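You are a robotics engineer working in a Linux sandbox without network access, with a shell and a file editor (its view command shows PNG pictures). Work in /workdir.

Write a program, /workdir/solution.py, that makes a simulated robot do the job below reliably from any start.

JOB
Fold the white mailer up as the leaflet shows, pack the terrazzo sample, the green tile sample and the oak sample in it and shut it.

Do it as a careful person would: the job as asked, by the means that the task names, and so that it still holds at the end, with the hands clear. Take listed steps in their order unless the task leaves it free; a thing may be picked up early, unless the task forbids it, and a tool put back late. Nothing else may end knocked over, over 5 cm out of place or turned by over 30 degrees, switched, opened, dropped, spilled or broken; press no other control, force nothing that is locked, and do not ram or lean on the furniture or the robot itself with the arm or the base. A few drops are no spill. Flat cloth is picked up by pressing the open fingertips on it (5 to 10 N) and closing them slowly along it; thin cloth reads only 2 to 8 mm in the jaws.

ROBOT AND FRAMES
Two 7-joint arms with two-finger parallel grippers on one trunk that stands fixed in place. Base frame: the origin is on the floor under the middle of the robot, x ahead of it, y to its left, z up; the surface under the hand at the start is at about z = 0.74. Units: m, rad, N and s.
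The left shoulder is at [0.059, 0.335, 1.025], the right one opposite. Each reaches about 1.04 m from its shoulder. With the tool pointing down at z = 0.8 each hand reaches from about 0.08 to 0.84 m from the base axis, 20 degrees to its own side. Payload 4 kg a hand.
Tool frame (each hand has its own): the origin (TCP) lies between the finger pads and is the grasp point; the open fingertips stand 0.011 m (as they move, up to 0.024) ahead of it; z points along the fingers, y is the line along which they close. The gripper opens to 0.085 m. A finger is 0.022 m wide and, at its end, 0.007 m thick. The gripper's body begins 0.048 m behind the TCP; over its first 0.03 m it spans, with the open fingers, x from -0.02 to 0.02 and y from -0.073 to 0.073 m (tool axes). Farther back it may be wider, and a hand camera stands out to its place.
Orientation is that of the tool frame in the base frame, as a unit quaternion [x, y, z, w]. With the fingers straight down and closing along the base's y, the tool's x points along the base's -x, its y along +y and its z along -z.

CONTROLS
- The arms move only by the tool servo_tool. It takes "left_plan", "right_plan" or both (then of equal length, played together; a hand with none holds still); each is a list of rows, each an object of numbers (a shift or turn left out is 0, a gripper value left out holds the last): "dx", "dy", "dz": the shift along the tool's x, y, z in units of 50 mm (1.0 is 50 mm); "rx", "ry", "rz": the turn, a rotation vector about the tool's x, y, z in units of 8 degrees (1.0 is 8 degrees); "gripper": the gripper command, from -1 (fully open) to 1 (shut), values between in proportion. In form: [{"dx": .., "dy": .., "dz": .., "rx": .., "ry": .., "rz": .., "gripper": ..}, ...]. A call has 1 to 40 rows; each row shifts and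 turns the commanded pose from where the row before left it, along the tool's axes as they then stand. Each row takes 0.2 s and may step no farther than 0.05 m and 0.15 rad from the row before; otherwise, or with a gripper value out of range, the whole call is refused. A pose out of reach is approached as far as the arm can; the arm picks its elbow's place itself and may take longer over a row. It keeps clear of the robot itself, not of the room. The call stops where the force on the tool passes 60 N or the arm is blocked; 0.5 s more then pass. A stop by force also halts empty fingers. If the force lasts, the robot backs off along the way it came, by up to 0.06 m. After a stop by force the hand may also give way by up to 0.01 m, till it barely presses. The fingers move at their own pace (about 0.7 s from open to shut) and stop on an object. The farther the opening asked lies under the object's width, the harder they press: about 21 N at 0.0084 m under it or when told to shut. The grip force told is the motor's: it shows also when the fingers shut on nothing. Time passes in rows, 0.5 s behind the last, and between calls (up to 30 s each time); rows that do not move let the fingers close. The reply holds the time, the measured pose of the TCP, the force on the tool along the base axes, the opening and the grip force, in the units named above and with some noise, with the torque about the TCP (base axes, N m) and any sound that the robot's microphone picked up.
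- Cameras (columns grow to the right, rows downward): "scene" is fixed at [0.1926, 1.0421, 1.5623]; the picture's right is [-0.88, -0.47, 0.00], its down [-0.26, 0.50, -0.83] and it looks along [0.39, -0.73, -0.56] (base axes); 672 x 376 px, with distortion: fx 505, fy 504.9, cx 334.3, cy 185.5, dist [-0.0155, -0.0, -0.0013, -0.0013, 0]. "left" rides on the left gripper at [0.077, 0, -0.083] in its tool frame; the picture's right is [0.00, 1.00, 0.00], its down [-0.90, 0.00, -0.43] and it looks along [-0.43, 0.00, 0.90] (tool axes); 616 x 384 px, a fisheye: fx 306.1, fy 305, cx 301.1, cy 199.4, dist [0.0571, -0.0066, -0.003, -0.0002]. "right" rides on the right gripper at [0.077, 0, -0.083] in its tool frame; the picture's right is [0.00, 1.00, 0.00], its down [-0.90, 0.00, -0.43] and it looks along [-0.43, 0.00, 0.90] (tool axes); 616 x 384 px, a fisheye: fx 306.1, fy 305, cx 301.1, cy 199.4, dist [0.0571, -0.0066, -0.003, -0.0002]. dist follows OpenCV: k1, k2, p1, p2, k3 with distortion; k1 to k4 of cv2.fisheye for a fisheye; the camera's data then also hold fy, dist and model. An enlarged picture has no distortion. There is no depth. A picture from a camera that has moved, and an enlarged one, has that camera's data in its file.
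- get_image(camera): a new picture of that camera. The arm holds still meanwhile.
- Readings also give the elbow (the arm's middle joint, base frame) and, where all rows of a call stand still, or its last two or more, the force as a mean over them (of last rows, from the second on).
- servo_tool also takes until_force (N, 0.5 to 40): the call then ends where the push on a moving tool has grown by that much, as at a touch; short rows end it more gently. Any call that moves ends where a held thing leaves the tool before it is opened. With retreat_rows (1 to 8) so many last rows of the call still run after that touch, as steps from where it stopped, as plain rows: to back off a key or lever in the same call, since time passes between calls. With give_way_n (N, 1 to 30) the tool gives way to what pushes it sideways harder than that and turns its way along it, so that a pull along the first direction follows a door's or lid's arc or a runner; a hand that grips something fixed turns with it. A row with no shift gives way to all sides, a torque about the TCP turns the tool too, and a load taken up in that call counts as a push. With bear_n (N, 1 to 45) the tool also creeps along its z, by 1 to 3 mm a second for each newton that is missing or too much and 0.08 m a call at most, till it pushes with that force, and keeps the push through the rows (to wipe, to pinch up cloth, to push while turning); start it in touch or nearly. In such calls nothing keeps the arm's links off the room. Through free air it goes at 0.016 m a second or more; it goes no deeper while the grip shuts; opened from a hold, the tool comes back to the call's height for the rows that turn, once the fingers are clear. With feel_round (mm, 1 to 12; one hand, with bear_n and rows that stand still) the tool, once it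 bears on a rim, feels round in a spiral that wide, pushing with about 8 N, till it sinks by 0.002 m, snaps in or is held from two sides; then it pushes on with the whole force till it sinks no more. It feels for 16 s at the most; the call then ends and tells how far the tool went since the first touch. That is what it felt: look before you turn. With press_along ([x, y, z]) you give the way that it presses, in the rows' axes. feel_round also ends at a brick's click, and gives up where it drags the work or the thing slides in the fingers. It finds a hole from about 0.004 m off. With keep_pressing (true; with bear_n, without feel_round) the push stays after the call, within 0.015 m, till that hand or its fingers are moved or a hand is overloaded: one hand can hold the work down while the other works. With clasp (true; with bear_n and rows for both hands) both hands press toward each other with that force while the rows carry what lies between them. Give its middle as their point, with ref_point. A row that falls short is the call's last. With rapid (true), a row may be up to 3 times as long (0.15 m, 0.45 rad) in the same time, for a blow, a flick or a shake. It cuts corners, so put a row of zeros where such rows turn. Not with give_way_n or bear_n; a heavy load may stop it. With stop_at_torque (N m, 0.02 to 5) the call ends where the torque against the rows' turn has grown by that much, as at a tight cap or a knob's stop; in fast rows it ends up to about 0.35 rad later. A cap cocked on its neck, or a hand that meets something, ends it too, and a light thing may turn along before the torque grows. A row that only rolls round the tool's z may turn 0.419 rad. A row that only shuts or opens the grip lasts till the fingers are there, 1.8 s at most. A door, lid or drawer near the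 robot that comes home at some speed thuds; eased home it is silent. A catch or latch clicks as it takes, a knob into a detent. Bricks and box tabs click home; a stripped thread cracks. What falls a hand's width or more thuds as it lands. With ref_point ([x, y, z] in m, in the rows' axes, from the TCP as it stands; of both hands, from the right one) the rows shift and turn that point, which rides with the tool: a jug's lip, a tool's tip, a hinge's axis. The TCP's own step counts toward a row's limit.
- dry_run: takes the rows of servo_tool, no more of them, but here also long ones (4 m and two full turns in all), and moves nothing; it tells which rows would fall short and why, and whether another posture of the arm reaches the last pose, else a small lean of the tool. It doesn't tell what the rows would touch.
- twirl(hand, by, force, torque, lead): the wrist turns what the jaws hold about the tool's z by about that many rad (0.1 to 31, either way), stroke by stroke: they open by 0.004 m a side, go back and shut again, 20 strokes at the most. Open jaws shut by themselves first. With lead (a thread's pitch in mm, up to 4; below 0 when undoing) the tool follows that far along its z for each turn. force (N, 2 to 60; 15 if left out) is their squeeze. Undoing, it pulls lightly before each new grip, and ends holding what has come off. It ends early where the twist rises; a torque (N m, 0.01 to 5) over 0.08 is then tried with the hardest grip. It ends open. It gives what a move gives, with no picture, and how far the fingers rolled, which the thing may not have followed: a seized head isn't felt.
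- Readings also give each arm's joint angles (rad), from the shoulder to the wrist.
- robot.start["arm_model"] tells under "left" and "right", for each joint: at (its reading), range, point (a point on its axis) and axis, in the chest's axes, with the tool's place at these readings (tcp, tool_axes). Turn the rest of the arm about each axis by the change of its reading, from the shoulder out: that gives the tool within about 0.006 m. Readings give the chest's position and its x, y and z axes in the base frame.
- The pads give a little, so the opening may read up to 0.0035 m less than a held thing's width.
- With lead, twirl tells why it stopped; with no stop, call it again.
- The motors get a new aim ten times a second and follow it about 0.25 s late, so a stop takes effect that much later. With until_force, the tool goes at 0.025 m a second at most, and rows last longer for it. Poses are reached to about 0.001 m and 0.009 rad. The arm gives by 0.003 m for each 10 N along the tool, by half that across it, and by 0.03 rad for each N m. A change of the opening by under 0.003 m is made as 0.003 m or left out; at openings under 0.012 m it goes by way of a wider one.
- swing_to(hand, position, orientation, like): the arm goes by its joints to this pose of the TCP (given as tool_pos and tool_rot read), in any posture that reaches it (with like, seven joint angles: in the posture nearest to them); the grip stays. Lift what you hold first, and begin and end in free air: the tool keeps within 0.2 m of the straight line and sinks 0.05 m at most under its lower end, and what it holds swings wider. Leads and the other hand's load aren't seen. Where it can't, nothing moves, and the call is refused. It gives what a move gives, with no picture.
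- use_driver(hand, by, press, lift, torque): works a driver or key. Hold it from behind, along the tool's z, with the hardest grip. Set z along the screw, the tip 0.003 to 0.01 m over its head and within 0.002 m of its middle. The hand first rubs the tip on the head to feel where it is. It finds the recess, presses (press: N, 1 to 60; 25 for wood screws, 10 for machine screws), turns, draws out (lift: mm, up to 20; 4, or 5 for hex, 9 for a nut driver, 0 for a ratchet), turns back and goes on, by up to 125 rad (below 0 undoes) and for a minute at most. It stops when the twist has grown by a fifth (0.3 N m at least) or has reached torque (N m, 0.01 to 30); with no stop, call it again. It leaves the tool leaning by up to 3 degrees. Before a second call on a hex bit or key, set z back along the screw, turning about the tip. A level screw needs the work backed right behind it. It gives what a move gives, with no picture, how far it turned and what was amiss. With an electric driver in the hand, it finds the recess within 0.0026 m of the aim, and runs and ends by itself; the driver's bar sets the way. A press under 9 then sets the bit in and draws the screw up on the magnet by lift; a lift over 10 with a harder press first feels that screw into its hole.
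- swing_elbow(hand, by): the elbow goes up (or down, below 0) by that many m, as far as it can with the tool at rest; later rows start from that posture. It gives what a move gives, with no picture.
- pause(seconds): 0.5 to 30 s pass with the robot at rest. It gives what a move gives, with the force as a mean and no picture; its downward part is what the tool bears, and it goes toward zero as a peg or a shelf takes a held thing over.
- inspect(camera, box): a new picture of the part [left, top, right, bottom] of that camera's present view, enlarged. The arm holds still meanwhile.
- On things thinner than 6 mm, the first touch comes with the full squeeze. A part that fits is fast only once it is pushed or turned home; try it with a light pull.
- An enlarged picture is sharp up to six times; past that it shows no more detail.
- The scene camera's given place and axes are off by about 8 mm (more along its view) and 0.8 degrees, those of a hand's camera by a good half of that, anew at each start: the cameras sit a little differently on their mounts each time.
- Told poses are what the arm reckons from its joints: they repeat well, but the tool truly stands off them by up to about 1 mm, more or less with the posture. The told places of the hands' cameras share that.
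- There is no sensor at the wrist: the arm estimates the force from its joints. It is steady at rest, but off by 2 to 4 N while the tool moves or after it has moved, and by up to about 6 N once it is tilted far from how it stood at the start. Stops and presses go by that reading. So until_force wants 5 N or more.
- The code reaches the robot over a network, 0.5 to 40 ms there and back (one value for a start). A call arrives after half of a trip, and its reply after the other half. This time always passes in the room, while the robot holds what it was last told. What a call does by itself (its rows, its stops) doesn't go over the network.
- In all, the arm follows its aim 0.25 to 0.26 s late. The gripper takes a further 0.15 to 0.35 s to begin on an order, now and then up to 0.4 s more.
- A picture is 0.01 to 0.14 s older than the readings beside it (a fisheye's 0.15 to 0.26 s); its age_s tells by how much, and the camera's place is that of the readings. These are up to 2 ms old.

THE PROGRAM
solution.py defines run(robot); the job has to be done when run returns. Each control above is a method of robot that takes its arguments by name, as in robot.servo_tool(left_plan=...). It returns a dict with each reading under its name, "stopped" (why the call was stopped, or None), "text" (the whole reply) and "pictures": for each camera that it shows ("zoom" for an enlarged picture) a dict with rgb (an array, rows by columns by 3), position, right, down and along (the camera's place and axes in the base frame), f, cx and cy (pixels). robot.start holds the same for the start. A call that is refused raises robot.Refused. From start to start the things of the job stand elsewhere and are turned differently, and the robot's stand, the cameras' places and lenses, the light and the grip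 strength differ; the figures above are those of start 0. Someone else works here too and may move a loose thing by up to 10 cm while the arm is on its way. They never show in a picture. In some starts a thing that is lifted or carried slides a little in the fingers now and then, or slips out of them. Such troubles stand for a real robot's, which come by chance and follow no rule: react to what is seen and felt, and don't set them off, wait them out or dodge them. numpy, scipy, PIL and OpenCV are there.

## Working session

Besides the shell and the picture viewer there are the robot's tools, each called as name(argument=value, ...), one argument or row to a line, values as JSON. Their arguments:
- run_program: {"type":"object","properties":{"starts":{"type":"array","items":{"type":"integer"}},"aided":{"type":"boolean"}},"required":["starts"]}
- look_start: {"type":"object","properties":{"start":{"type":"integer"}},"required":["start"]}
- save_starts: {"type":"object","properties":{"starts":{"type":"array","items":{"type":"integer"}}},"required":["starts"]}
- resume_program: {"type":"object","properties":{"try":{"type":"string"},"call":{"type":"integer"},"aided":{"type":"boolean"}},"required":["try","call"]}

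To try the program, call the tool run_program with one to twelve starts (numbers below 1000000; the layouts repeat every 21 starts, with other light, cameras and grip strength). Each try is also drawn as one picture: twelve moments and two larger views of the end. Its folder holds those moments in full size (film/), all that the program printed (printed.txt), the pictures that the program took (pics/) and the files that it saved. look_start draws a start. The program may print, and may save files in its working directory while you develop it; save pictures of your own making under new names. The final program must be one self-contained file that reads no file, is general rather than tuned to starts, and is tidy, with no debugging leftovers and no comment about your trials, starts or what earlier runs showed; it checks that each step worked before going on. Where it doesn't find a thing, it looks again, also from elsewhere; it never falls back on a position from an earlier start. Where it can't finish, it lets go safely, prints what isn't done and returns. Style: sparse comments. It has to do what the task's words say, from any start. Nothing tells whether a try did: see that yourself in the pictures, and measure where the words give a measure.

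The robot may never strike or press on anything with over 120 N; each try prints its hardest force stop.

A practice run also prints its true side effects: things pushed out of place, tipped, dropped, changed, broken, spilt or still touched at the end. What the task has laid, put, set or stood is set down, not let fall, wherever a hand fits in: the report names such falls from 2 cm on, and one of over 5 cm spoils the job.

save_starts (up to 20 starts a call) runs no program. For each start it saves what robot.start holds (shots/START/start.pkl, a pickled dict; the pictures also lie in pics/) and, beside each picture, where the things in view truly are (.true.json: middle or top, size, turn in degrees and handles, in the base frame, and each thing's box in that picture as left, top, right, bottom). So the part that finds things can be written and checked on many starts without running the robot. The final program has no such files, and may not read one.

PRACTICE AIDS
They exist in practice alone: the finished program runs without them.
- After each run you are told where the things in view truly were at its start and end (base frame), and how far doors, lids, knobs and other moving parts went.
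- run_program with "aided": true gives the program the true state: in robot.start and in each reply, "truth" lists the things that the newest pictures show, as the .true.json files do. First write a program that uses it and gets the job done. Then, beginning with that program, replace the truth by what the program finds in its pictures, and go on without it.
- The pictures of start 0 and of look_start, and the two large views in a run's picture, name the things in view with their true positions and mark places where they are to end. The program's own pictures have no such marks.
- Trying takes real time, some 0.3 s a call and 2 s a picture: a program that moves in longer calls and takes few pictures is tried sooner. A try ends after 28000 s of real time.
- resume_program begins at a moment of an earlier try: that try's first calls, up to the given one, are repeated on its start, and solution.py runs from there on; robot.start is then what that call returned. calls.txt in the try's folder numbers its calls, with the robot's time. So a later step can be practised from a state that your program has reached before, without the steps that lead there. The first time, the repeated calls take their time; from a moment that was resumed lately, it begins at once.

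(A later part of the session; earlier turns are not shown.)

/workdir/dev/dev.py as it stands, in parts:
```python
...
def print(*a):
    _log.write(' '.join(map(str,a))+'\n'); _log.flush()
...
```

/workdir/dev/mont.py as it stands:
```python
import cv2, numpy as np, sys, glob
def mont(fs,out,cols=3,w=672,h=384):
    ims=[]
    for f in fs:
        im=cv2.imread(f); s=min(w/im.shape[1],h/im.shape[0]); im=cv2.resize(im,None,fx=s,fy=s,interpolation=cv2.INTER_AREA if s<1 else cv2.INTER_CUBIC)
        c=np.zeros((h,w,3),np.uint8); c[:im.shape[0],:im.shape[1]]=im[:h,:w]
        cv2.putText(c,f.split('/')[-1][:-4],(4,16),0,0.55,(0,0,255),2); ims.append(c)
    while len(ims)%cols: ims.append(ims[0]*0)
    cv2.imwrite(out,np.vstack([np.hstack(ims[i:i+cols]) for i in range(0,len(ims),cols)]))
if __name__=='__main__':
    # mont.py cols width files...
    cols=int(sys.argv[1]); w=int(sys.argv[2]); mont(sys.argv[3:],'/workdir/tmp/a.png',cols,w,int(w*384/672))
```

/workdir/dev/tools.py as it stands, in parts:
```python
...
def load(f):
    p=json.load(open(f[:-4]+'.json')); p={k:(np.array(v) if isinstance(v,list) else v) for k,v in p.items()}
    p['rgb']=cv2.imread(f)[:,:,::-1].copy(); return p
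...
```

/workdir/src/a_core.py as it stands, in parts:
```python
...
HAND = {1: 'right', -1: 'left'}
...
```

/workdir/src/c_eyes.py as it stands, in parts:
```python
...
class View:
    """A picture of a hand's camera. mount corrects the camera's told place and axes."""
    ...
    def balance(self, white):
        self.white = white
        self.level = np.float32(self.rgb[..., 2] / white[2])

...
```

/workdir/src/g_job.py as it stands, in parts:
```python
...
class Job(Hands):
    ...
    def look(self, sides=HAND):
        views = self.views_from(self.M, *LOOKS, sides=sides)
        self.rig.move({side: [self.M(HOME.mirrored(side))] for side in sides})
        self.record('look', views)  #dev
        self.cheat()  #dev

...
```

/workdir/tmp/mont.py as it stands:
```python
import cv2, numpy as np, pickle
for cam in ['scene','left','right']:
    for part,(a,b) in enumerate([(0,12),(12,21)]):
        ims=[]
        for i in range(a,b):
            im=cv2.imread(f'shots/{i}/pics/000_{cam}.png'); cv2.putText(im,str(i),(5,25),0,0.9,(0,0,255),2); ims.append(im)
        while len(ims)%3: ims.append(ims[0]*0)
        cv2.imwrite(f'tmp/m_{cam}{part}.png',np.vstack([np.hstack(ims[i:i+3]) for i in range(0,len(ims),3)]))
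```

```bash
cd /workdir && grep -v "   sample" runs/041_start8/log.txt | cut -c1-200
```

```text
#10 16s FIRST est None true (545.3 0.7 -81.7) 
   mounts {1: array([ 3.4,  4.6,  9.2,  0.3, -0. ,  0.2]), -1: array([-0.2,  5.4,  8. ,  0.4, -0.2, -0.2])} edge 434.0
#14 18s SURVEY est (546.0 -1.0 -81.5) true (545.0 1.0 -82.0)  t[ 824 -170  748   51    0] g[ 622 -301  748  170    0] o[793 312 748 171   0]
   still 0.8712082 0.7375062748420559
#20 29s pressed | r [99.1 33.2  3. ] o0 F[-1 -3 12] j[ 12  51 -32] | l [-101.1   48.4    2.6] o0 F[ 1 -1 14] j[ 11  48 -31]
#21 33s dragged | r [ 95.5 -24.6   3.2] o0 F[ 1  5 10] j[ 12  42 -36] | l [-101.4   17.9    2.8] o0 F[ 1  4 12] j[ 12  44 -35]
#26 42s SURVEY est (504.1 -2.2 -87.4) true (503.0 -1.0 -88.0)  t[ 824 -170  748   51    0] g[ 622 -301  748  170    0] o[793 312 748 171   0]
drag green tile [ 624. -304.  740.] [ 624. -368.  740.]
#31 54s pressed | r [305.6 107.6  16.2] o0 F[-2 -4 12] j[ 10  50 -10] | l [-212.3   -5.2  441. ] o85 F[ 2  0 -2] j[ 23  97 147]
#32 56s dragged | r [365.2 106.8  16.2] o0 F[-5  1 12] j[10 50 -4] | l [-212.4   -5.1  440.9] o85 F[0 0 0] j[ 23  97 147]
#37 64s SURVEY est (504.1 -2.3 -87.4) true (503.0 -1.0 -88.0)  t[ 824 -170  748   51    0] g[ 621 -364  748  170    0] o[793 312 748 171   0]
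drag oak [792. 312. 740.] [732. 316. 740.]
#42 77s pressed | r [206.1 -22.7 439.4] o85 F[ 0  0 -2] j[ 22  97 147] | l [-302.8  301.9   18.2] o0 F[ 1 -2  9] j[11 52 -7]
#43 79s dragged | r [206.1 -22.5 439.2] o85 F[-1  0 -2] j[ 22  97 147] | l [-309.3  245.    18.5] o0 F[0 2 6] j[12 40 -9]
#48 87s SURVEY est (504.2 -2.2 -87.4) true (503.0 -1.0 -88.0)  t[ 824 -170  748   51    0] g[ 621 -364  748  170    0] o[734 315 748 171   0]
drag terrazzo [ 824. -172.  740.] [ 732. -248.  740.]
#53 99s pressed | r [183.2 311.4  11.6] o0 F[0 0 0] j[ 12  40 -19] | l [-212.3   -4.1  440.4] o85 F[ 1 -1  1] j[ 23  97 147]
#54 102s dragged | r [254.3 216.2  13. ] o0 F[-1  1  1] j[ 13  23 -17] | l [-212.3   -4.1  440.4] o85 F[ 1 -1  2] j[ 23  97 147]
#59 110s SURVEY est (504.2 -2.1 -87.4) true (503.0 -1.0 -88.0)  t[ 736 -310  748   81    0] g[ 621 -364  748  170    0] o[734 315 748 171   0]
drag green tile [ 624. -364.  740.] [ 600. -368.  740.]
#64 122s pressed | r [366.5 105.1  16.2] o0 F[-1  0 14] j[13 50 -6] | l [-212.4   -4.8  440.6] o85 F[ 2 -1  2] j[ 23  97 147]
#65 123s dragged | r [369.1  83.4  16.2] o0 F[-2  2 12] j[13 47 -6] | l [-212.4   -4.6  440.5] o85 F[1 0 2] j[ 23  97 147]
#70 131s SURVEY est (504.2 -2.4 -87.4) true (503.0 -1.0 -88.0)  t[ 736 -310  748   81    0] g[ 598 -368  748  170    0] o[734 315 748 171   0]
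#82 146s CALIBRATED est (504.1 -2.3 -87.2) true (503.2 -0.8 -87.5) 
   mounts {1: array([2.9, 4.9, 8.9, 0.5, 0. , 0.1]), -1: array([-1.8,  5. ,  8.3,  0.3,  0.1, -0.4])} edge 434.0
#88 167s front | r [54.1 12.6 44.6] o42 F[  2 -10  14] j[36 -7 33] | l [-21.3  32.9   2.7] o0 F[-1 -2 26] j[  3  36 -33]
      T (505.2 -1.8 -86.3) f=145 fe=-19/-19 tilt 0
#103 195s LOOK est (504.1 -2.3 -87.2) true (505.1 -1.4 -86.3) f=88 fe=-17/-17
#109 218s 108 | r [ 93.7 -31.8 152.8] o86 F[ 3 -1  6] j[ -13   64 -123] | l [-20.2 -22.2   4.4] o0 F[-3 -4 35] j[63 46 84]
      T (505.3 -1.8 -86.1) f=87 b=100 lid=12 fe=-17/-17 w=8/0 tilt 0
#118 236s back | r [ 92.9 -71.9  65.7] o86 F[-2  5  8] j[-24  44 -89] | l [-201.     0.8    2.7] o0 F[-5 -5 46] j[ 53  39 120]
      T (505.1 -1.9 -86.3) f=86 b=100 lid=13 fe=-17/-17 be=0/-4 w=13/0 tilt 0
#134 267s LOOK est (505.1 -1.4 -86.3) true (505.0 -1.7 -86.3) f=86 b=100 lid=2 fe=-17/-17 be=-1/-1 w=1/0
#145 293s ears | r [64.5 11.9 19.6] o32 F[33  2  3] j[ -3  28 108] | l [-207.4   -1.     2.7] o0 F[-13  -5  44] j[ 51  38 121]
      T (486.4 6.2 -91.0) f=86 b=100 lid=2 fe=56/-17 be=17/-1 t=1/-0 w=4/0 tilt 1
#161 317s LOOK est (505.0 -1.7 -86.3) true (477.3 2.0 -94.0) f=86 b=100 lid=2 fe=56/-17 be=11/-1 t=1/-0 i=1/0 w=2/0
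#172 342s ears | r [199.1  -0.1   2.5] o0 F[ 1 -2 46] j[ 47  31 123] | l [-40.7  -0.1  19.6] o30 F[-3 -6  3] j[  0  24 106]
      T (475.2 2.4 -93.0) f=81 b=76 lid=2 fe=56/146 be=11/150 t=-1/1 w=2/0 tilt 0
#188 367s LOOK est (477.3 2.0 -94.0) true (475.3 2.0 -93.4) f=81 b=76 lid=1 fe=56/86 be=11/89 t=-1/1 w=1/0
#192 375s preload | r [205.5 -24.4   2.8] o62 F[7 2 0] j[ 49  34 114] | l [-24.1  -9.5   3.2] o0 F[-1 -3 24] j[ 51  46 105]
      T (475.4 2.0 -93.4) f=80 b=75 lid=1 fe=56/86 be=11/89 t=-0/1 w=1/0 tilt 0
#195 380s curled | r [168.4 -24.5  75.1] o62 F[4 0 6] j[ 38  31 131] | l [-24.2  -9.3   3.2] o0 F[-1 -3 24] j[ 51  46 105]
      T (475.4 2.0 -93.4) f=80 b=75 lid=1 fe=56/86 be=11/89 t=5/1 i=62/1 w=1/0 tilt 0
#206 391s LOOK est (475.3 2.0 -93.4) true (475.4 2.0 -93.4) f=80 b=75 lid=1 fe=56/86 be=11/89 t=5/1 i=62/1 w=1/0
#207 393s hook | r [172.3 -19.6  70.5] o48 F[0 0 0] j[ 30  26 154] | l [-24.1  -9.3   3.2] o0 F[-1 -3 25] j[ 51  46 105]
      T (475.4 2.0 -93.4) f=80 b=75 lid=1 fe=56/86 be=11/89 t=1/1 i=28/1 w=1/0 tilt 0
#210 396s 30 | r [136.2 -19.5  99.4] o48 F[-1  1 -2] j[ 26  25 151] | l [-24.1  -9.3   3.2] o0 F[-1 -3 25] j[ 51  46 105]
      T (475.4 2.0 -93.4) f=80 b=75 lid=1 fe=56/86 be=11/89 t=1/1 i=28/1 w=1/0 tilt 0
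#213 399s side | r [ 25.9 -18.6 109.4] o49 F[4 0 1] j[ 24  17 140] | l [-24.   -9.3   3.1] o0 F[-4 -3 26] j[ 51  45 106]
      T (475.4 2.0 -93.4) f=80 b=75 lid=1 fe=56/86 be=11/89 t=1/1 i=28/1 w=1/0 tilt 0
#228 418s LOOK est (475.4 2.0 -93.4) true (475.7 2.0 -93.4) f=80 b=75 lid=1 fe=56/86 be=11/89 t=1/1 i=28/1 w=1/0
#237 448s straight | r [199.2 -39.6 211.8] o85 F[-2  1 -1] j[ 26  65 130] | l [-199.9   -1.3    2.8] o0 F[-2 -3 32] j[ 47  38 133]
      T (475.4 2.0 -93.4) f=88 b=83 lid=1 fe=56/86 be=11/89 t=1/-0 i=28/0 w=1/0 tilt 0
#245 467s F36 | r [90.4 16.6  6.7] o0 F[ 4 -5 26] j[91 35 53] | l [-199.7   -1.3    2.9] o0 F[-2 -3 31] j[ 47  38 133]
      T (475.4 2.0 -93.4) f=87 b=83 lid=1 fe=44/86 be=11/89 t=1/-0 i=28/0 w=1/0 tilt 0
#248 468s F44 | r [90.4 16.7  6.8] o0 F[ 4 -5 33] j[92 35 52] | l [-199.7   -1.3    2.9] o0 F[-2 -3 31] j[ 47  38 133]
      T (475.4 2.0 -93.4) f=87 b=83 lid=1 fe=44/86 be=11/89 t=1/-0 i=28/0 w=1/0 tilt 0
#251 469s F50 | r [90.3 16.6  6.7] o0 F[ 5 -5 39] j[93 35 51] | l [-199.7   -1.3    2.9] o0 F[-2 -3 31] j[ 47  38 133]
      T (475.4 2.0 -93.4) f=86 b=83 lid=1 fe=44/86 be=11/89 t=1/-0 i=28/0 w=1/0 tilt 0
#255 475s F22 | r [89.6 16.6  7.6] o13 F[ 2  0 11] j[90 35 54] | l [-199.8   -1.2    2.9] o0 F[-2 -3 31] j[ 47  38 133]
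      T (475.4 2.0 -93.4) f=86 b=83 lid=1 fe=44/86 be=11/89 t=1/-0 i=28/0 w=1/0 tilt 0
#259 481s F36 | r [89.7 16.5  7.2] o0 F[ 3 -2 26] j[92 35 52] | l [-199.8   -1.2    2.9] o0 F[-2 -3 31] j[ 47  38 133]
      T (475.4 2.0 -93.4) f=86 b=83 lid=1 fe=44/86 be=11/89 t=1/-0 i=28/0 w=1/0 tilt 0
#262 482s F44 | r [89.8 16.5  7.2] o0 F[ 3 -4 34] j[93 35 51] | l [-199.8   -1.2    2.9] o0 F[-2 -3 31] j[ 47  38 133]
      T (475.4 2.0 -93.4) f=86 b=83 lid=1 fe=44/86 be=11/89 t=1/-0 i=28/0 w=1/0 tilt 0
#265 482s F50 | r [89.7 16.4  7.1] o0 F[ 4 -3 40] j[93 35 50] | l [-199.8   -1.2    2.9] o0 F[-2 -3 31] j[ 47  38 133]
      T (475.4 2.0 -93.4) f=86 b=83 lid=1 fe=44/86 be=11/89 t=1/-0 i=28/0 w=1/0 tilt 0
#269 488s F22 | r [89.2 16.4  7.4] o13 F[-1  1 11] j[91 34 53] | l [-199.8   -1.2    2.9] o0 F[-2 -3 32] j[ 47  38 133]
      T (475.4 2.0 -93.4) f=86 b=83 lid=1 fe=44/86 be=11/89 t=1/-0 i=28/0 w=1/0 tilt 0
#273 494s F36 | r [89.7 15.5  7.2] o0 F[ 2 -3 27] j[92 34 52] | l [-199.8   -1.2    2.9] o0 F[-2 -3 31] j[ 47  38 133]
      T (475.4 2.0 -93.4) f=86 b=83 lid=1 fe=44/86 be=11/89 t=1/-0 i=28/0 w=1/0 tilt 0
#276 495s F44 | r [89.8 15.4  7.1] o0 F[ 2 -3 34] j[93 34 51] | l [-199.8   -1.2    2.9] o0 F[-2 -3 31] j[ 47  38 133]
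      T (475.4 2.0 -93.4) f=85 b=83 lid=1 fe=43/86 be=11/89 t=1/-0 i=28/0 w=1/0 tilt 0
#279 496s F50 | r [89.8 15.4  7. ] o0 F[ 3 -3 41] j[94 35 50] | l [-199.8   -1.2    2.9] o0 F[-1 -2 30] j[ 47  38 133]
      T (475.4 2.0 -93.4) f=85 b=83 lid=1 fe=43/86 be=11/89 t=1/-0 i=28/0 w=1/0 tilt 0
click False
#295 516s LOOK est (475.7 2.0 -93.4) true (475.0 2.0 -93.1) f=85 b=83 lid=2 fe=43/86 be=11/89 t=1/-0 i=28/0 w=1/0
#299 524s preload | r [23.2 -9.1  3.1] o0 F[ 0 -1 18] j[ 49  44 100] | l [-203.8  -25.8    4. ] o61 F[-5  1  2] j[ 51  39 122]
      T (475.2 2.0 -93.1) f=85 b=83 lid=2 fe=43/86 be=11/89 t=1/-0 i=28/0 w=1/0 tilt 0
#302 529s curled | r [23.2 -9.   3.1] o0 F[ 0 -1 18] j[ 49  44 100] | l [-164.6  -26.9   73.4] o60 F[ 0 -3  2] j[ 39  39 139]
      T (475.2 2.0 -93.1) f=85 b=83 lid=2 fe=43/86 be=11/89 t=1/1 i=28/1 w=1/0 tilt 0
#313 540s LOOK est (475.0 2.0 -93.1) true (475.2 2.0 -93.1) f=85 b=83 lid=2 fe=43/86 be=11/89 t=1/1 i=28/1 w=1/0
#314 542s hook | r [23.4 -9.2  3.1] o0 F[ 1 -1 19] j[ 49  44 100] | l [-218.8  -19.8    9.8] o52 F[-16  -6   5] j[ 43  41 157]
      T (475.2 1.4 -93.0) f=85 b=83 lid=2 fe=43/86 be=11/89 t=1/1 i=28/1 w=1/0 tilt 0
#317 544s 30 | r [25.  -9.1  3. ] o0 F[ 3 -1 19] j[ 49  44 100] | l [-180.5  -21.4   73. ] o48 F[ 0 -6  2] j[ 39  42 152]
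      T (475.6 -2.2 -92.8) f=85 b=82 lid=2 fe=43/86 be=11/89 t=1/1 i=28/0 w=1/0 tilt 0
#320 548s side | r [25.  -9.1  3. ] o0 F[ 3 -1 19] j[ 49  44 100] | l [-61.8 -22.2 138.1] o48 F[ 1 -4  2] j[ 34  35 138]
      T (475.7 -2.2 -92.8) f=85 b=82 lid=2 fe=43/86 be=11/89 t=1/1 i=28/0 w=1/0 tilt 0
#335 569s LOOK est (475.2 2.0 -93.1) true (475.7 -1.9 -92.8) f=85 b=82 lid=2 fe=43/86 be=11/89 t=1/1 i=28/0 w=1/0
#343 590s F36 | r [ 86.8 -17.8  67.7] o0 F[-1  2 -1] j[ 35  35 123] | l [-88.9  15.5   9.3] o3 F[-1 -3 31] j[97 40 57]
      T (476.6 -1.6 -92.8) f=91 b=93 lid=2 fe=43/90 be=11/90 t=1/1 i=28/0 w=1/0 tilt 0
#346 591s F44 | r [ 86.7 -17.9  67.6] o0 F[-1  2 -1] j[ 35  35 123] | l [-89.   15.7   7.5] o3 F[ 0 -3 34] j[99 40 56]
      T (476.6 -1.6 -92.8) f=92 b=93 lid=2 fe=43/90 be=11/90 t=1/1 i=28/0 w=1/0 tilt 0
#349 592s F50 | r [ 86.7 -18.   67.7] o0 F[-1  2 -1] j[ 35  35 123] | l [-89.   15.8   7.3] o3 F[ 0 -5 42] j[99 40 55]
      T (476.6 -1.6 -92.8) f=92 b=93 lid=2 fe=43/90 be=11/90 t=1/1 i=28/0 w=1/0 tilt 0
#353 598s F22 | r [ 86.7 -17.5  67.3] o0 F[-1  2 -1] j[ 35  35 123] | l [-90.3  15.2   7.4] o13 F[ 1 -3 13] j[95 40 59]
      T (477.8 -1.0 -92.4) f=88 b=83 lid=2 fe=43/86 be=11/89 t=1/0 i=28/0 w=1/0 tilt 0
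#357 604s F36 | r [ 86.7 -17.8  67.4] o0 F[-1  2 -1] j[ 35  35 123] | l [-88.8  15.3  10.4] o3 F[ 0 -5 33] j[97 40 57]
      T (477.6 -2.8 -92.2) f=93 b=93 lid=2 fe=43/90 be=11/90 t=1/0 i=28/0 w=1/0 tilt 0
#360 605s F44 | r [ 86.7 -17.8  67.4] o0 F[-1  2 -1] j[ 35  35 123] | l [-88.5  15.7   7.4] o3 F[ 0 -5 33] j[98 40 56]
      T (477.6 -2.8 -92.2) f=90 b=93 lid=2 fe=43/90 be=11/90 t=1/0 i=28/0 w=1/0 tilt 0
#363 606s F50 | r [ 86.7 -17.8  67.5] o0 F[-1  2 -1] j[ 35  35 123] | l [-88.6  15.7   7. ] o3 F[ 0 -5 39] j[99 40 56]
      T (477.6 -2.8 -92.2) f=91 b=93 lid=2 fe=43/89 be=11/90 t=1/0 i=28/0 w=1/0 tilt 0
#367 612s F22 | r [ 86.6 -17.5  67.3] o0 F[-1  2 -1] j[ 35  35 123] | l [-90.   14.7   7.3] o13 F[ 1 -3 12] j[95 39 60]
      T (481.8 -4.8 -90.6) f=88 b=83 lid=2 fe=43/86 be=11/88 t=1/1 i=28/0 w=1/0 tilt 0
#371 618s F36 | r [ 86.7 -17.8  67.4] o0 F[-1  2 -1] j[ 35  35 123] | l [-87.9  15.4  10.7] o3 F[-1 -5 31] j[97 39 57]
      T (481.4 -4.4 -90.8) f=93 b=93 lid=2 fe=43/88 be=11/88 t=1/1 i=28/0 w=1/0 tilt 0
#374 618s F44 | r [ 86.7 -17.8  67.4] o0 F[-1  2 -1] j[ 35  35 123] | l [-87.9  15.8   7.7] o3 F[ 0 -4 33] j[98 40 56]
      T (481.4 -4.4 -90.8) f=93 b=93 lid=2 fe=43/88 be=11/88 t=1/1 i=28/0 w=1/0 tilt 0
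#377 619s F50 | r [ 87.  -18.1  67.5] o0 F[-1  2 -1] j[ 35  35 123] | l [-88.   15.8   7.4] o3 F[ 0 -5 39] j[98 40 56]
      T (481.4 -4.4 -90.8) f=93 b=93 lid=2 fe=43/88 be=11/88 t=1/1 i=28/0 w=1/0 tilt 0
click False
#393 640s LOOK est (475.7 -1.9 -92.8) true (483.7 -5.0 -90.9) f=88 b=93 lid=1 fe=43/86 be=11/87 i=27/1 w=1/0
#398 653s bent | r [ 50.  134.2 168.7] o0 F[-1  1 -1] j[-27  73  70] | l [-87.6 -18.3  68.4] o0 F[-2 -3  2] j[ 44  43 120]
      T (485.7 -0.6 -89.5) f=87 b=63 fe=43/80 be=11/87 i=27/1 w=1/0 tilt 4
#414 676s LOOK est (483.7 -5.0 -90.9) true (485.3 -0.7 -89.8) f=87 b=63 fe=43/80 be=11/87 i=27/1 w=1/0
#417 680s HOVER est (485.3 -0.7 -89.8) true (485.3 -0.7 -89.8) f=87 b=63 fe=43/80 be=11/87 i=27/1 w=1/0 t[ 736 -310  748   81    0] g[ 598 -368  748  170    0] o[734 315 748 171   0]
grip 52.0 23.5
held None 52.0
#422 689s HELD est (485.3 -0.7 -89.8) true (485.4 -0.7 -89.7) f=87 b=63 fe=43/80 be=11/87 i=27/1 w=1/0 t[ 476 -299  786   90    0] g[ 598 -368  748  170    0] o[734 315 748 171   0]
#424 696s down | r [-3.  -4.4 26.4] o52 F[-1  1 -2] j[27 50 31] | l [-194.   -40.6  213.7] o85 F[ 2 -2  2] j[ 34  70 128]
      T (485.4 -0.6 -89.6) f=87 b=63 fe=43/80 be=11/87 i=27/1 w=1/0 tilt 0
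#438 710s LOOK est (485.3 -0.7 -89.8) true (485.3 -0.4 -89.5) f=87 b=63 fe=43/80 be=11/87 i=27/1 w=1/0
#441 714s HOVER est (485.3 -0.4 -89.5) true (485.4 -0.4 -89.6) f=87 b=63 fe=43/80 be=11/87 i=27/1 w=1/0 t[480   0 751  90   0] g[ 598 -368  748  170    0] o[734 315 748 171   0]
grip 50.4 24.7
held None 50.4
#446 722s HELD est (485.3 -0.4 -89.5) true (485.4 -0.4 -89.6) f=87 b=63 fe=43/80 be=11/87 i=27/1 w=1/0 t[480   0 751  90   0] g[ 477 -298  786   89    0] o[734 315 748 171   0]
#448 729s down | r [-3.1 -4.8 29.1] o50 F[-1  0 -1] j[25 50 33] | l [-197.6  -42.   213.7] o85 F[ 0 -1  3] j[ 32  69 129]
      T (485.4 -0.4 -89.6) f=87 b=64 fe=43/80 be=11/87 i=27/1 w=1/0 tilt 0
#462 743s LOOK est (485.3 -0.4 -89.5) true (485.3 -0.4 -89.5) f=87 b=64 fe=43/80 be=11/87 i=27/1 w=1/0
#465 749s HOVER est (485.3 -0.4 -89.5) true (485.3 -0.4 -89.5) f=87 b=64 fe=43/80 be=11/87 i=27/1 w=1/0 t[480   0 751  90   0] g[479   2 767  91   0] o[734 315 748 171   0]
grip 52.0 28.6
held None 52.0
#470 759s HELD est (485.3 -0.4 -89.5) true (485.4 -0.4 -89.6) f=87 b=64 fe=43/80 be=11/87 i=27/1 w=1/0 t[480   0 751  90   0] g[479   2 767  91   0] o[473 294 786  91   0]
#472 766s down | r [197.3 -42.1 211.9] o85 F[-1  1 -1] j[ 29  67 133] | l [ 2.1 -5.7 47.5] o52 F[ 1 -2  3] j[31 54 27]
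      T (485.4 -0.4 -89.6) f=87 b=64 fe=43/80 be=11/87 i=27/1 w=1/0 tilt 0
#486 780s LOOK est (485.3 -0.4 -89.5) true (485.4 -0.4 -89.6) f=87 b=64 fe=43/80 be=11/87 i=27/1 w=1/0
#488 786s pinched | r [114.1 105.6 122. ] o3 F[ 0  0 -2] j[ 10 104  65] | l [-115.2  105.7  125.2] o3 F[-1 -2  2] j[ 14 105  62]
      T (485.4 -0.6 -89.6) f=87 b=67 lid=-2 fe=43/80 be=11/87 i=27/1 tilt 0
#491 790s wings | r [ 79.3  74.5 137.1] o3 F[ 3  1 -2] j[ -1  93 -29] | l [-79.4  73.9 141.1] o3 F[-1 -2  2] j[  4  94 -32]
      T (485.1 1.0 -90.0) f=87 b=69 lid=-5 fe=43/80 be=11/87 i=27/1 w=94/95 tilt 1
#494 794s lowered | r [ 80.1  24.8 116.4] o3 F[1 1 6] j[ 30  17 -67] | l [-81.1  25.  118.3] o3 F[-3 -2  4] j[ 39  20 -77]
      T (494.4 2.4 -91.6) f=87 b=76 lid=35 fe=43/80 be=11/87 i=27/1 w=90/93 tilt 0
#509 819s LOOK est (485.4 -0.4 -89.6) true (494.3 2.1 -92.0) f=87 b=76 lid=14 fe=43/80 be=11/87 i=27/1 w=51/54
#514 841s bent | r [ 53.5  27.6 170. ] o0 F[-2  1 -2] j[-62  57  68] | l [-38.1  61.7  51.2] o0 F[0 0 1] j[ -1  90 -25]
      T (494.3 2.4 -91.6) f=87 b=92 lid=19 fe=43/80 be=11/87 i=27/1 w=51/54 tilt 0
#526 867s LOOK est (494.3 2.1 -92.0) true (494.3 2.4 -91.6) f=87 b=92 lid=18 fe=43/80 be=11/87 i=27/1 w=51/54
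   !! call 527 servo_tool None ['right hand out of reach, approached as far as the arm can: row 8 (row 8: joint 6 at its end (1 is at the shoulder); short by 0.008 m and 0.07 rad)']
Traceback (most recent call last):
  File "solution.py", line 1246, in run
    try: main(robot)
         ~~~~^^^^^^^
  File "solution.py", line 1248, in main
    def main(robot): _run(robot)
                     ~~~~^^^^^^^
  File "solution.py", line 1167, in run
    job.close()
    ~~~~~~~~~^^
  File "solution.py", line 1156, in close
    self.shut()
    ~~~~~~~~~^^
  File "solution.py", line 938, in shut
    self.go(1, at(lid, tuck, 12).backed(70), at(lid, tuck, 12).backed(10))
    ~~~~~~~^^^^^^^^^^^^^^^^^^^^^^^^^^^^^^^^^^^^^^^^^^^^^^^^^^^^^^^^^^^^^^^
  File "solution.py", line 715, in go
    self.rig.go(side, *[self.M(pose.mirrored(side)) for pose in poses], **options)
    ~~~~~~~~~~~^^^^^^^^^^^^^^^^^^^^^^^^^^^^^^^^^^^^^^^^^^^^^^^^^^^^^^^^^^^^^^^^^^^
  File "solution.py", line 277, in go
    self.move({side: path}, **options)
    ~~~~~~~~~^^^^^^^^^^^^^^^^^^^^^^^^^
  File "solution.py", line 271, in move
    raise Trouble(f"a move was cut short ({reply['stopped'] or 'out of reach'})")
<run_path>.Trouble: a move was cut short (out of reach)
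```

```bash
cd /workdir && ls runs/041_start8/ runs/041_start8/film; ls runs/041_start8/pics/*.png | xargs -n1 basename | head -90 | tr '\n' ' '; sed -n 45,60p runs/041_start8/calls.txt | cut -c1-200; grep -n "sample" runs/041_start8/log.txt | sed -n 12,24p
```

```text
runs/041_start8/:
calls.txt
film
film.png
log.txt
looks.pkl
pics
printed.txt
solution.py

runs/041_start8/film:
00_0s.png
01_117s.png
02_231s.png
03_421s.png
04_482s.png
05_529s.png
06_591s.png
07_617s.png
08_653s.png
09_729s.png
10_790s.png
11_869s.png
000_left.png 000_right.png 000_scene.png 006_right.png 007_left.png 011_right.png 012_left.png 015_right.png 016_left.png 020_right.png 021_left.png 031_right.png 032_left.png 036_right.png 045_right.png 046_left.png 050_left.png 059_right.png 060_left.png 064_right.png 073_right.png 074_left.png 078_right.png 087_right.png 088_left.png 092_right.png 093_left.png 096_right.png 097_left.png 101_right.png 102_left.png 111_scene.png 112_right.png 121_right.png 122_left.png 125_right.png 126_left.png 135_scene.png 136_right.png 145_scene.png 146_right.png 155_right.png 156_left.png 159_right.png 160_left.png 175_scene.png 176_right.png 185_right.png 186_left.png 189_right.png 190_left.png 205_scene.png 206_right.png 215_right.png 216_left.png 219_right.png 220_left.png 226_scene.png 227_right.png 229_scene.png 230_right.png 235_right.png 238_right.png 241_scene.png 242_right.png 244_scene.png 245_right.png 247_scene.png 248_right.png 255_right.png 256_left.png 259_right.png 260_left.png 273_scene.png 274_right.png 281_scene.png 282_right.png 284_scene.png 285_right.png 287_scene.png 288_right.png 291_scene.png 292_right.png 295_scene.png 296_right.png 298_scene.png 299_right.png 301_scene.png 302_right.png 305_scene.png 45 85.9 s servo_tool
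46 86.9 s pause
47 86.9 s get_image
48 86.9 s get_image
49 93.5 s servo_tool
50 94.5 s pause
51 94.5 s get_image
52 97.5 s servo_tool
53 98.8 s servo_tool
54 101.6 s servo_tool
55 103.9 s servo_tool
56 109.1 s servo_tool
57 110.1 s pause
58 110.1 s get_image
59 110.1 s get_image
60 116.9 s servo_tool
26:   sample terrazzo 0.9 824.0 -172.0 51.0
27:   sample green tile 0.92 624.0 -364.0 171.0
28:   sample oak 0.88 736.0 312.0 174.0
31:   sample terrazzo 0.89 824.0 -172.0 46.5
34:   sample terrazzo 0.9 736.0 -312.0 81.0
35:   sample green tile 0.92 624.0 -364.0 171.0
36:   sample oak 0.88 736.0 316.0 169.5
39:   sample green tile 0.85 624.0 -368.0 171.0
42:   sample terrazzo 0.91 736.0 -312.0 81.0
43:   sample green tile 0.9 600.0 -368.0 171.0
44:   sample oak 0.86 736.0 312.0 169.5
139:   sample terrazzo 0.92 736.0 -312.0 81.0
142:   sample terrazzo 0.54 472.0 -300.0 94.5xargs: basename: terminated by signal 13
```

```bash
cd /workdir && python3 - <<'P'
import sys; sys.path.insert(0,'dev')
from mont import mont
mont(['runs/041_start8/pics/%s.png'%n for n in ('064_right','073_right','159_right','160_left','175_scene','176_right')],'tmp/a.png',2,616,384)
P
```

```text
(no output)
```

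View /workdir/tmp/a.png

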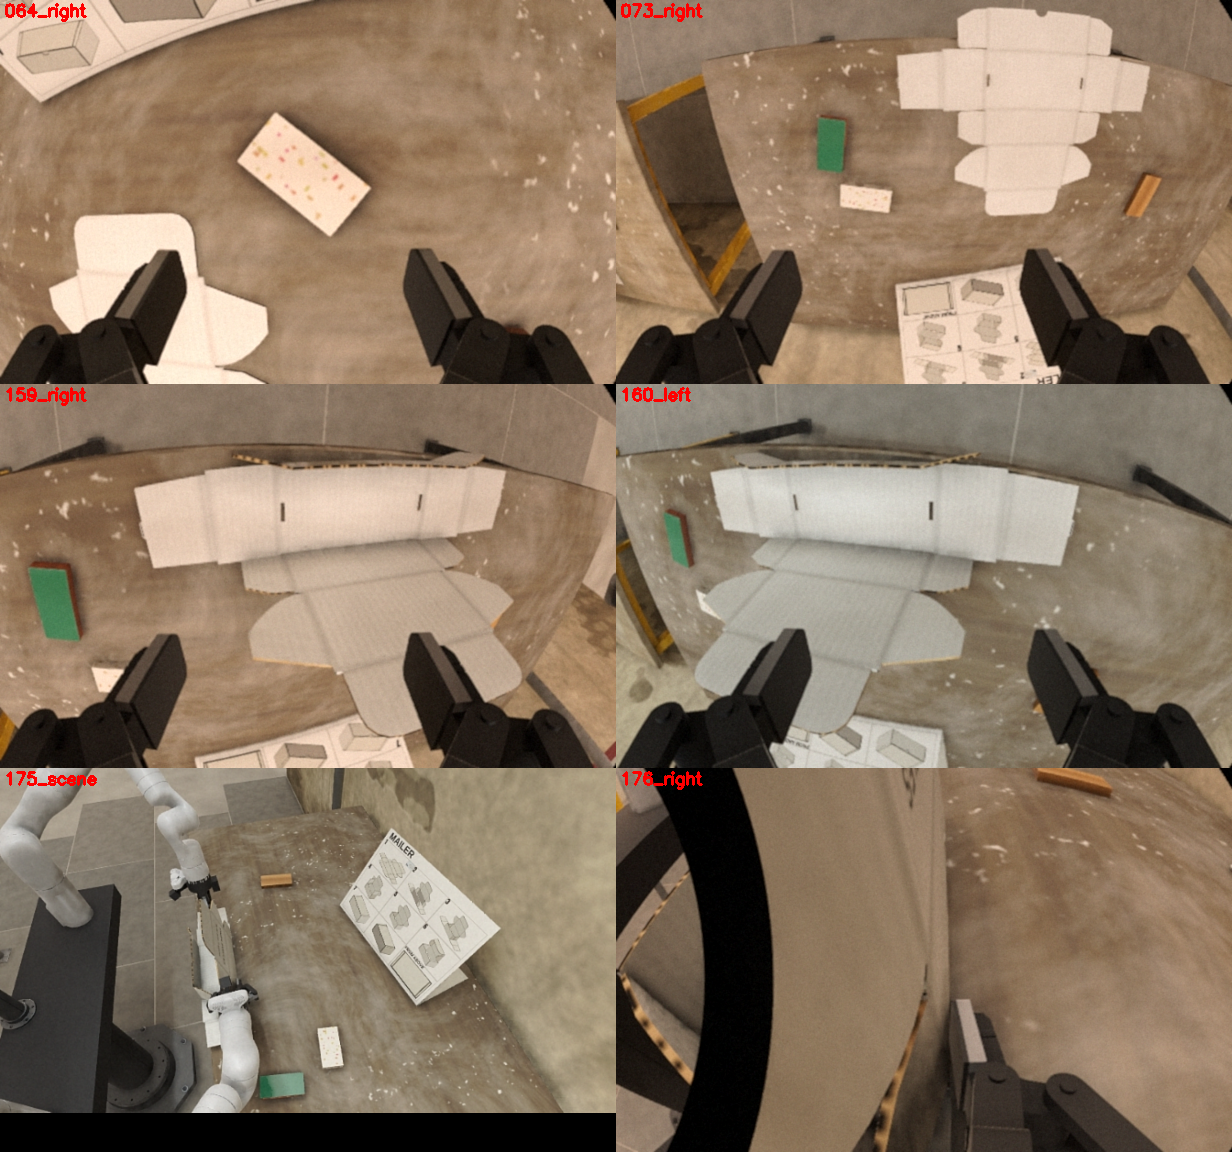

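```bash
cd /workdir
cat > dev/rec.py <<'P'
from chk import *
import json,time
def recs(run):
    f=open(glob.glob('/workdir/runs/%s*/looks.pkl'%run)[0],'rb'); o=[]
    while True:
        try: o.append(pickle.load(f))
        except EOFError: return o
def views(r):
    V=[]
    for side,meta,png in r['views']:
        v=View(dict(meta,rgb=cv2.imdecode(png,1)),side,r['mounts'][side].copy()); v.balance(r['white'][side]); V.append(v)
    return V
TN={'front wall':'front','back wall':'back','lid':'lid','tuck flap':'tuck'}
for s,h in HAND.items():
    for a,b in (('front ear','front ear'),('back ear','back ear'),('lid wing','wing'),('outer wall','outer'),('wall top','top'),('inner wall','inner')): TN[h+' '+a]=(b,s)
def fresh(r): return {TN[k]:r['true_angles'][TN[k]] for k in r['seen'] if k in TN}
def nm(n): return n if isinstance(n,str) else {'front ear':'fe','back ear':'be'}.get(n[0],n[0][:1])+'RL'[n[1]<0]
def tile(ims,cols,path='/workdir/tmp/a.png'):
    while len(ims)%cols: ims.append(ims[0]*0)
    cv2.imwrite(path,np.vstack([np.hstack(ims[i:i+cols]) for i in range(0,len(ims),cols)])[...,::-1])
P
cd dev && cat > t13.py <<'P'
from rec import *
R=recs('041'); print([(i,r['tag'],r['call']) for i,r in enumerate(R)])
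ims=[]
for i,k in ((11,0),(11,3),(9,1)):
    v=views(R[i])[k]; c=np.log((cv2.GaussianBlur(v.rgb,(0,0),.7)+2)/v.white)
    l=c[...,2]-2*(c[...,0]-c[...,2]); ims+= [np.uint8(v.rgb),cv2.cvtColor(np.uint8(np.clip(255+l*110,0,255)),cv2.COLOR_GRAY2RGB)]
tile(ims,2)
P
python3 t13.py
```

```text
[(0, 'first', 10), (1, 'survey', 14), (2, 'survey', 26), (3, 'survey', 37), (4, 'survey', 48), (5, 'survey', 59), (6, 'survey', 70), (7, 'calibrated', 82), (8, 'look', 103), (9, 'look', 134), (10, 'look', 161), (11, 'look', 188), (12, 'look', 206), (13, 'look', 228), (14, 'look', 295), (15, 'look', 313), (16, 'look', 335), (17, 'look', 393), (18, 'look', 414), (19, 'hover', 417), (20, 'held', 422), (21, 'look', 438), (22, 'hover', 441), (23, 'held', 446), (24, 'look', 462), (25, 'hover', 465), (26, 'held', 470), (27, 'look', 486), (28, 'look', 509), (29, 'look', 526)]
```

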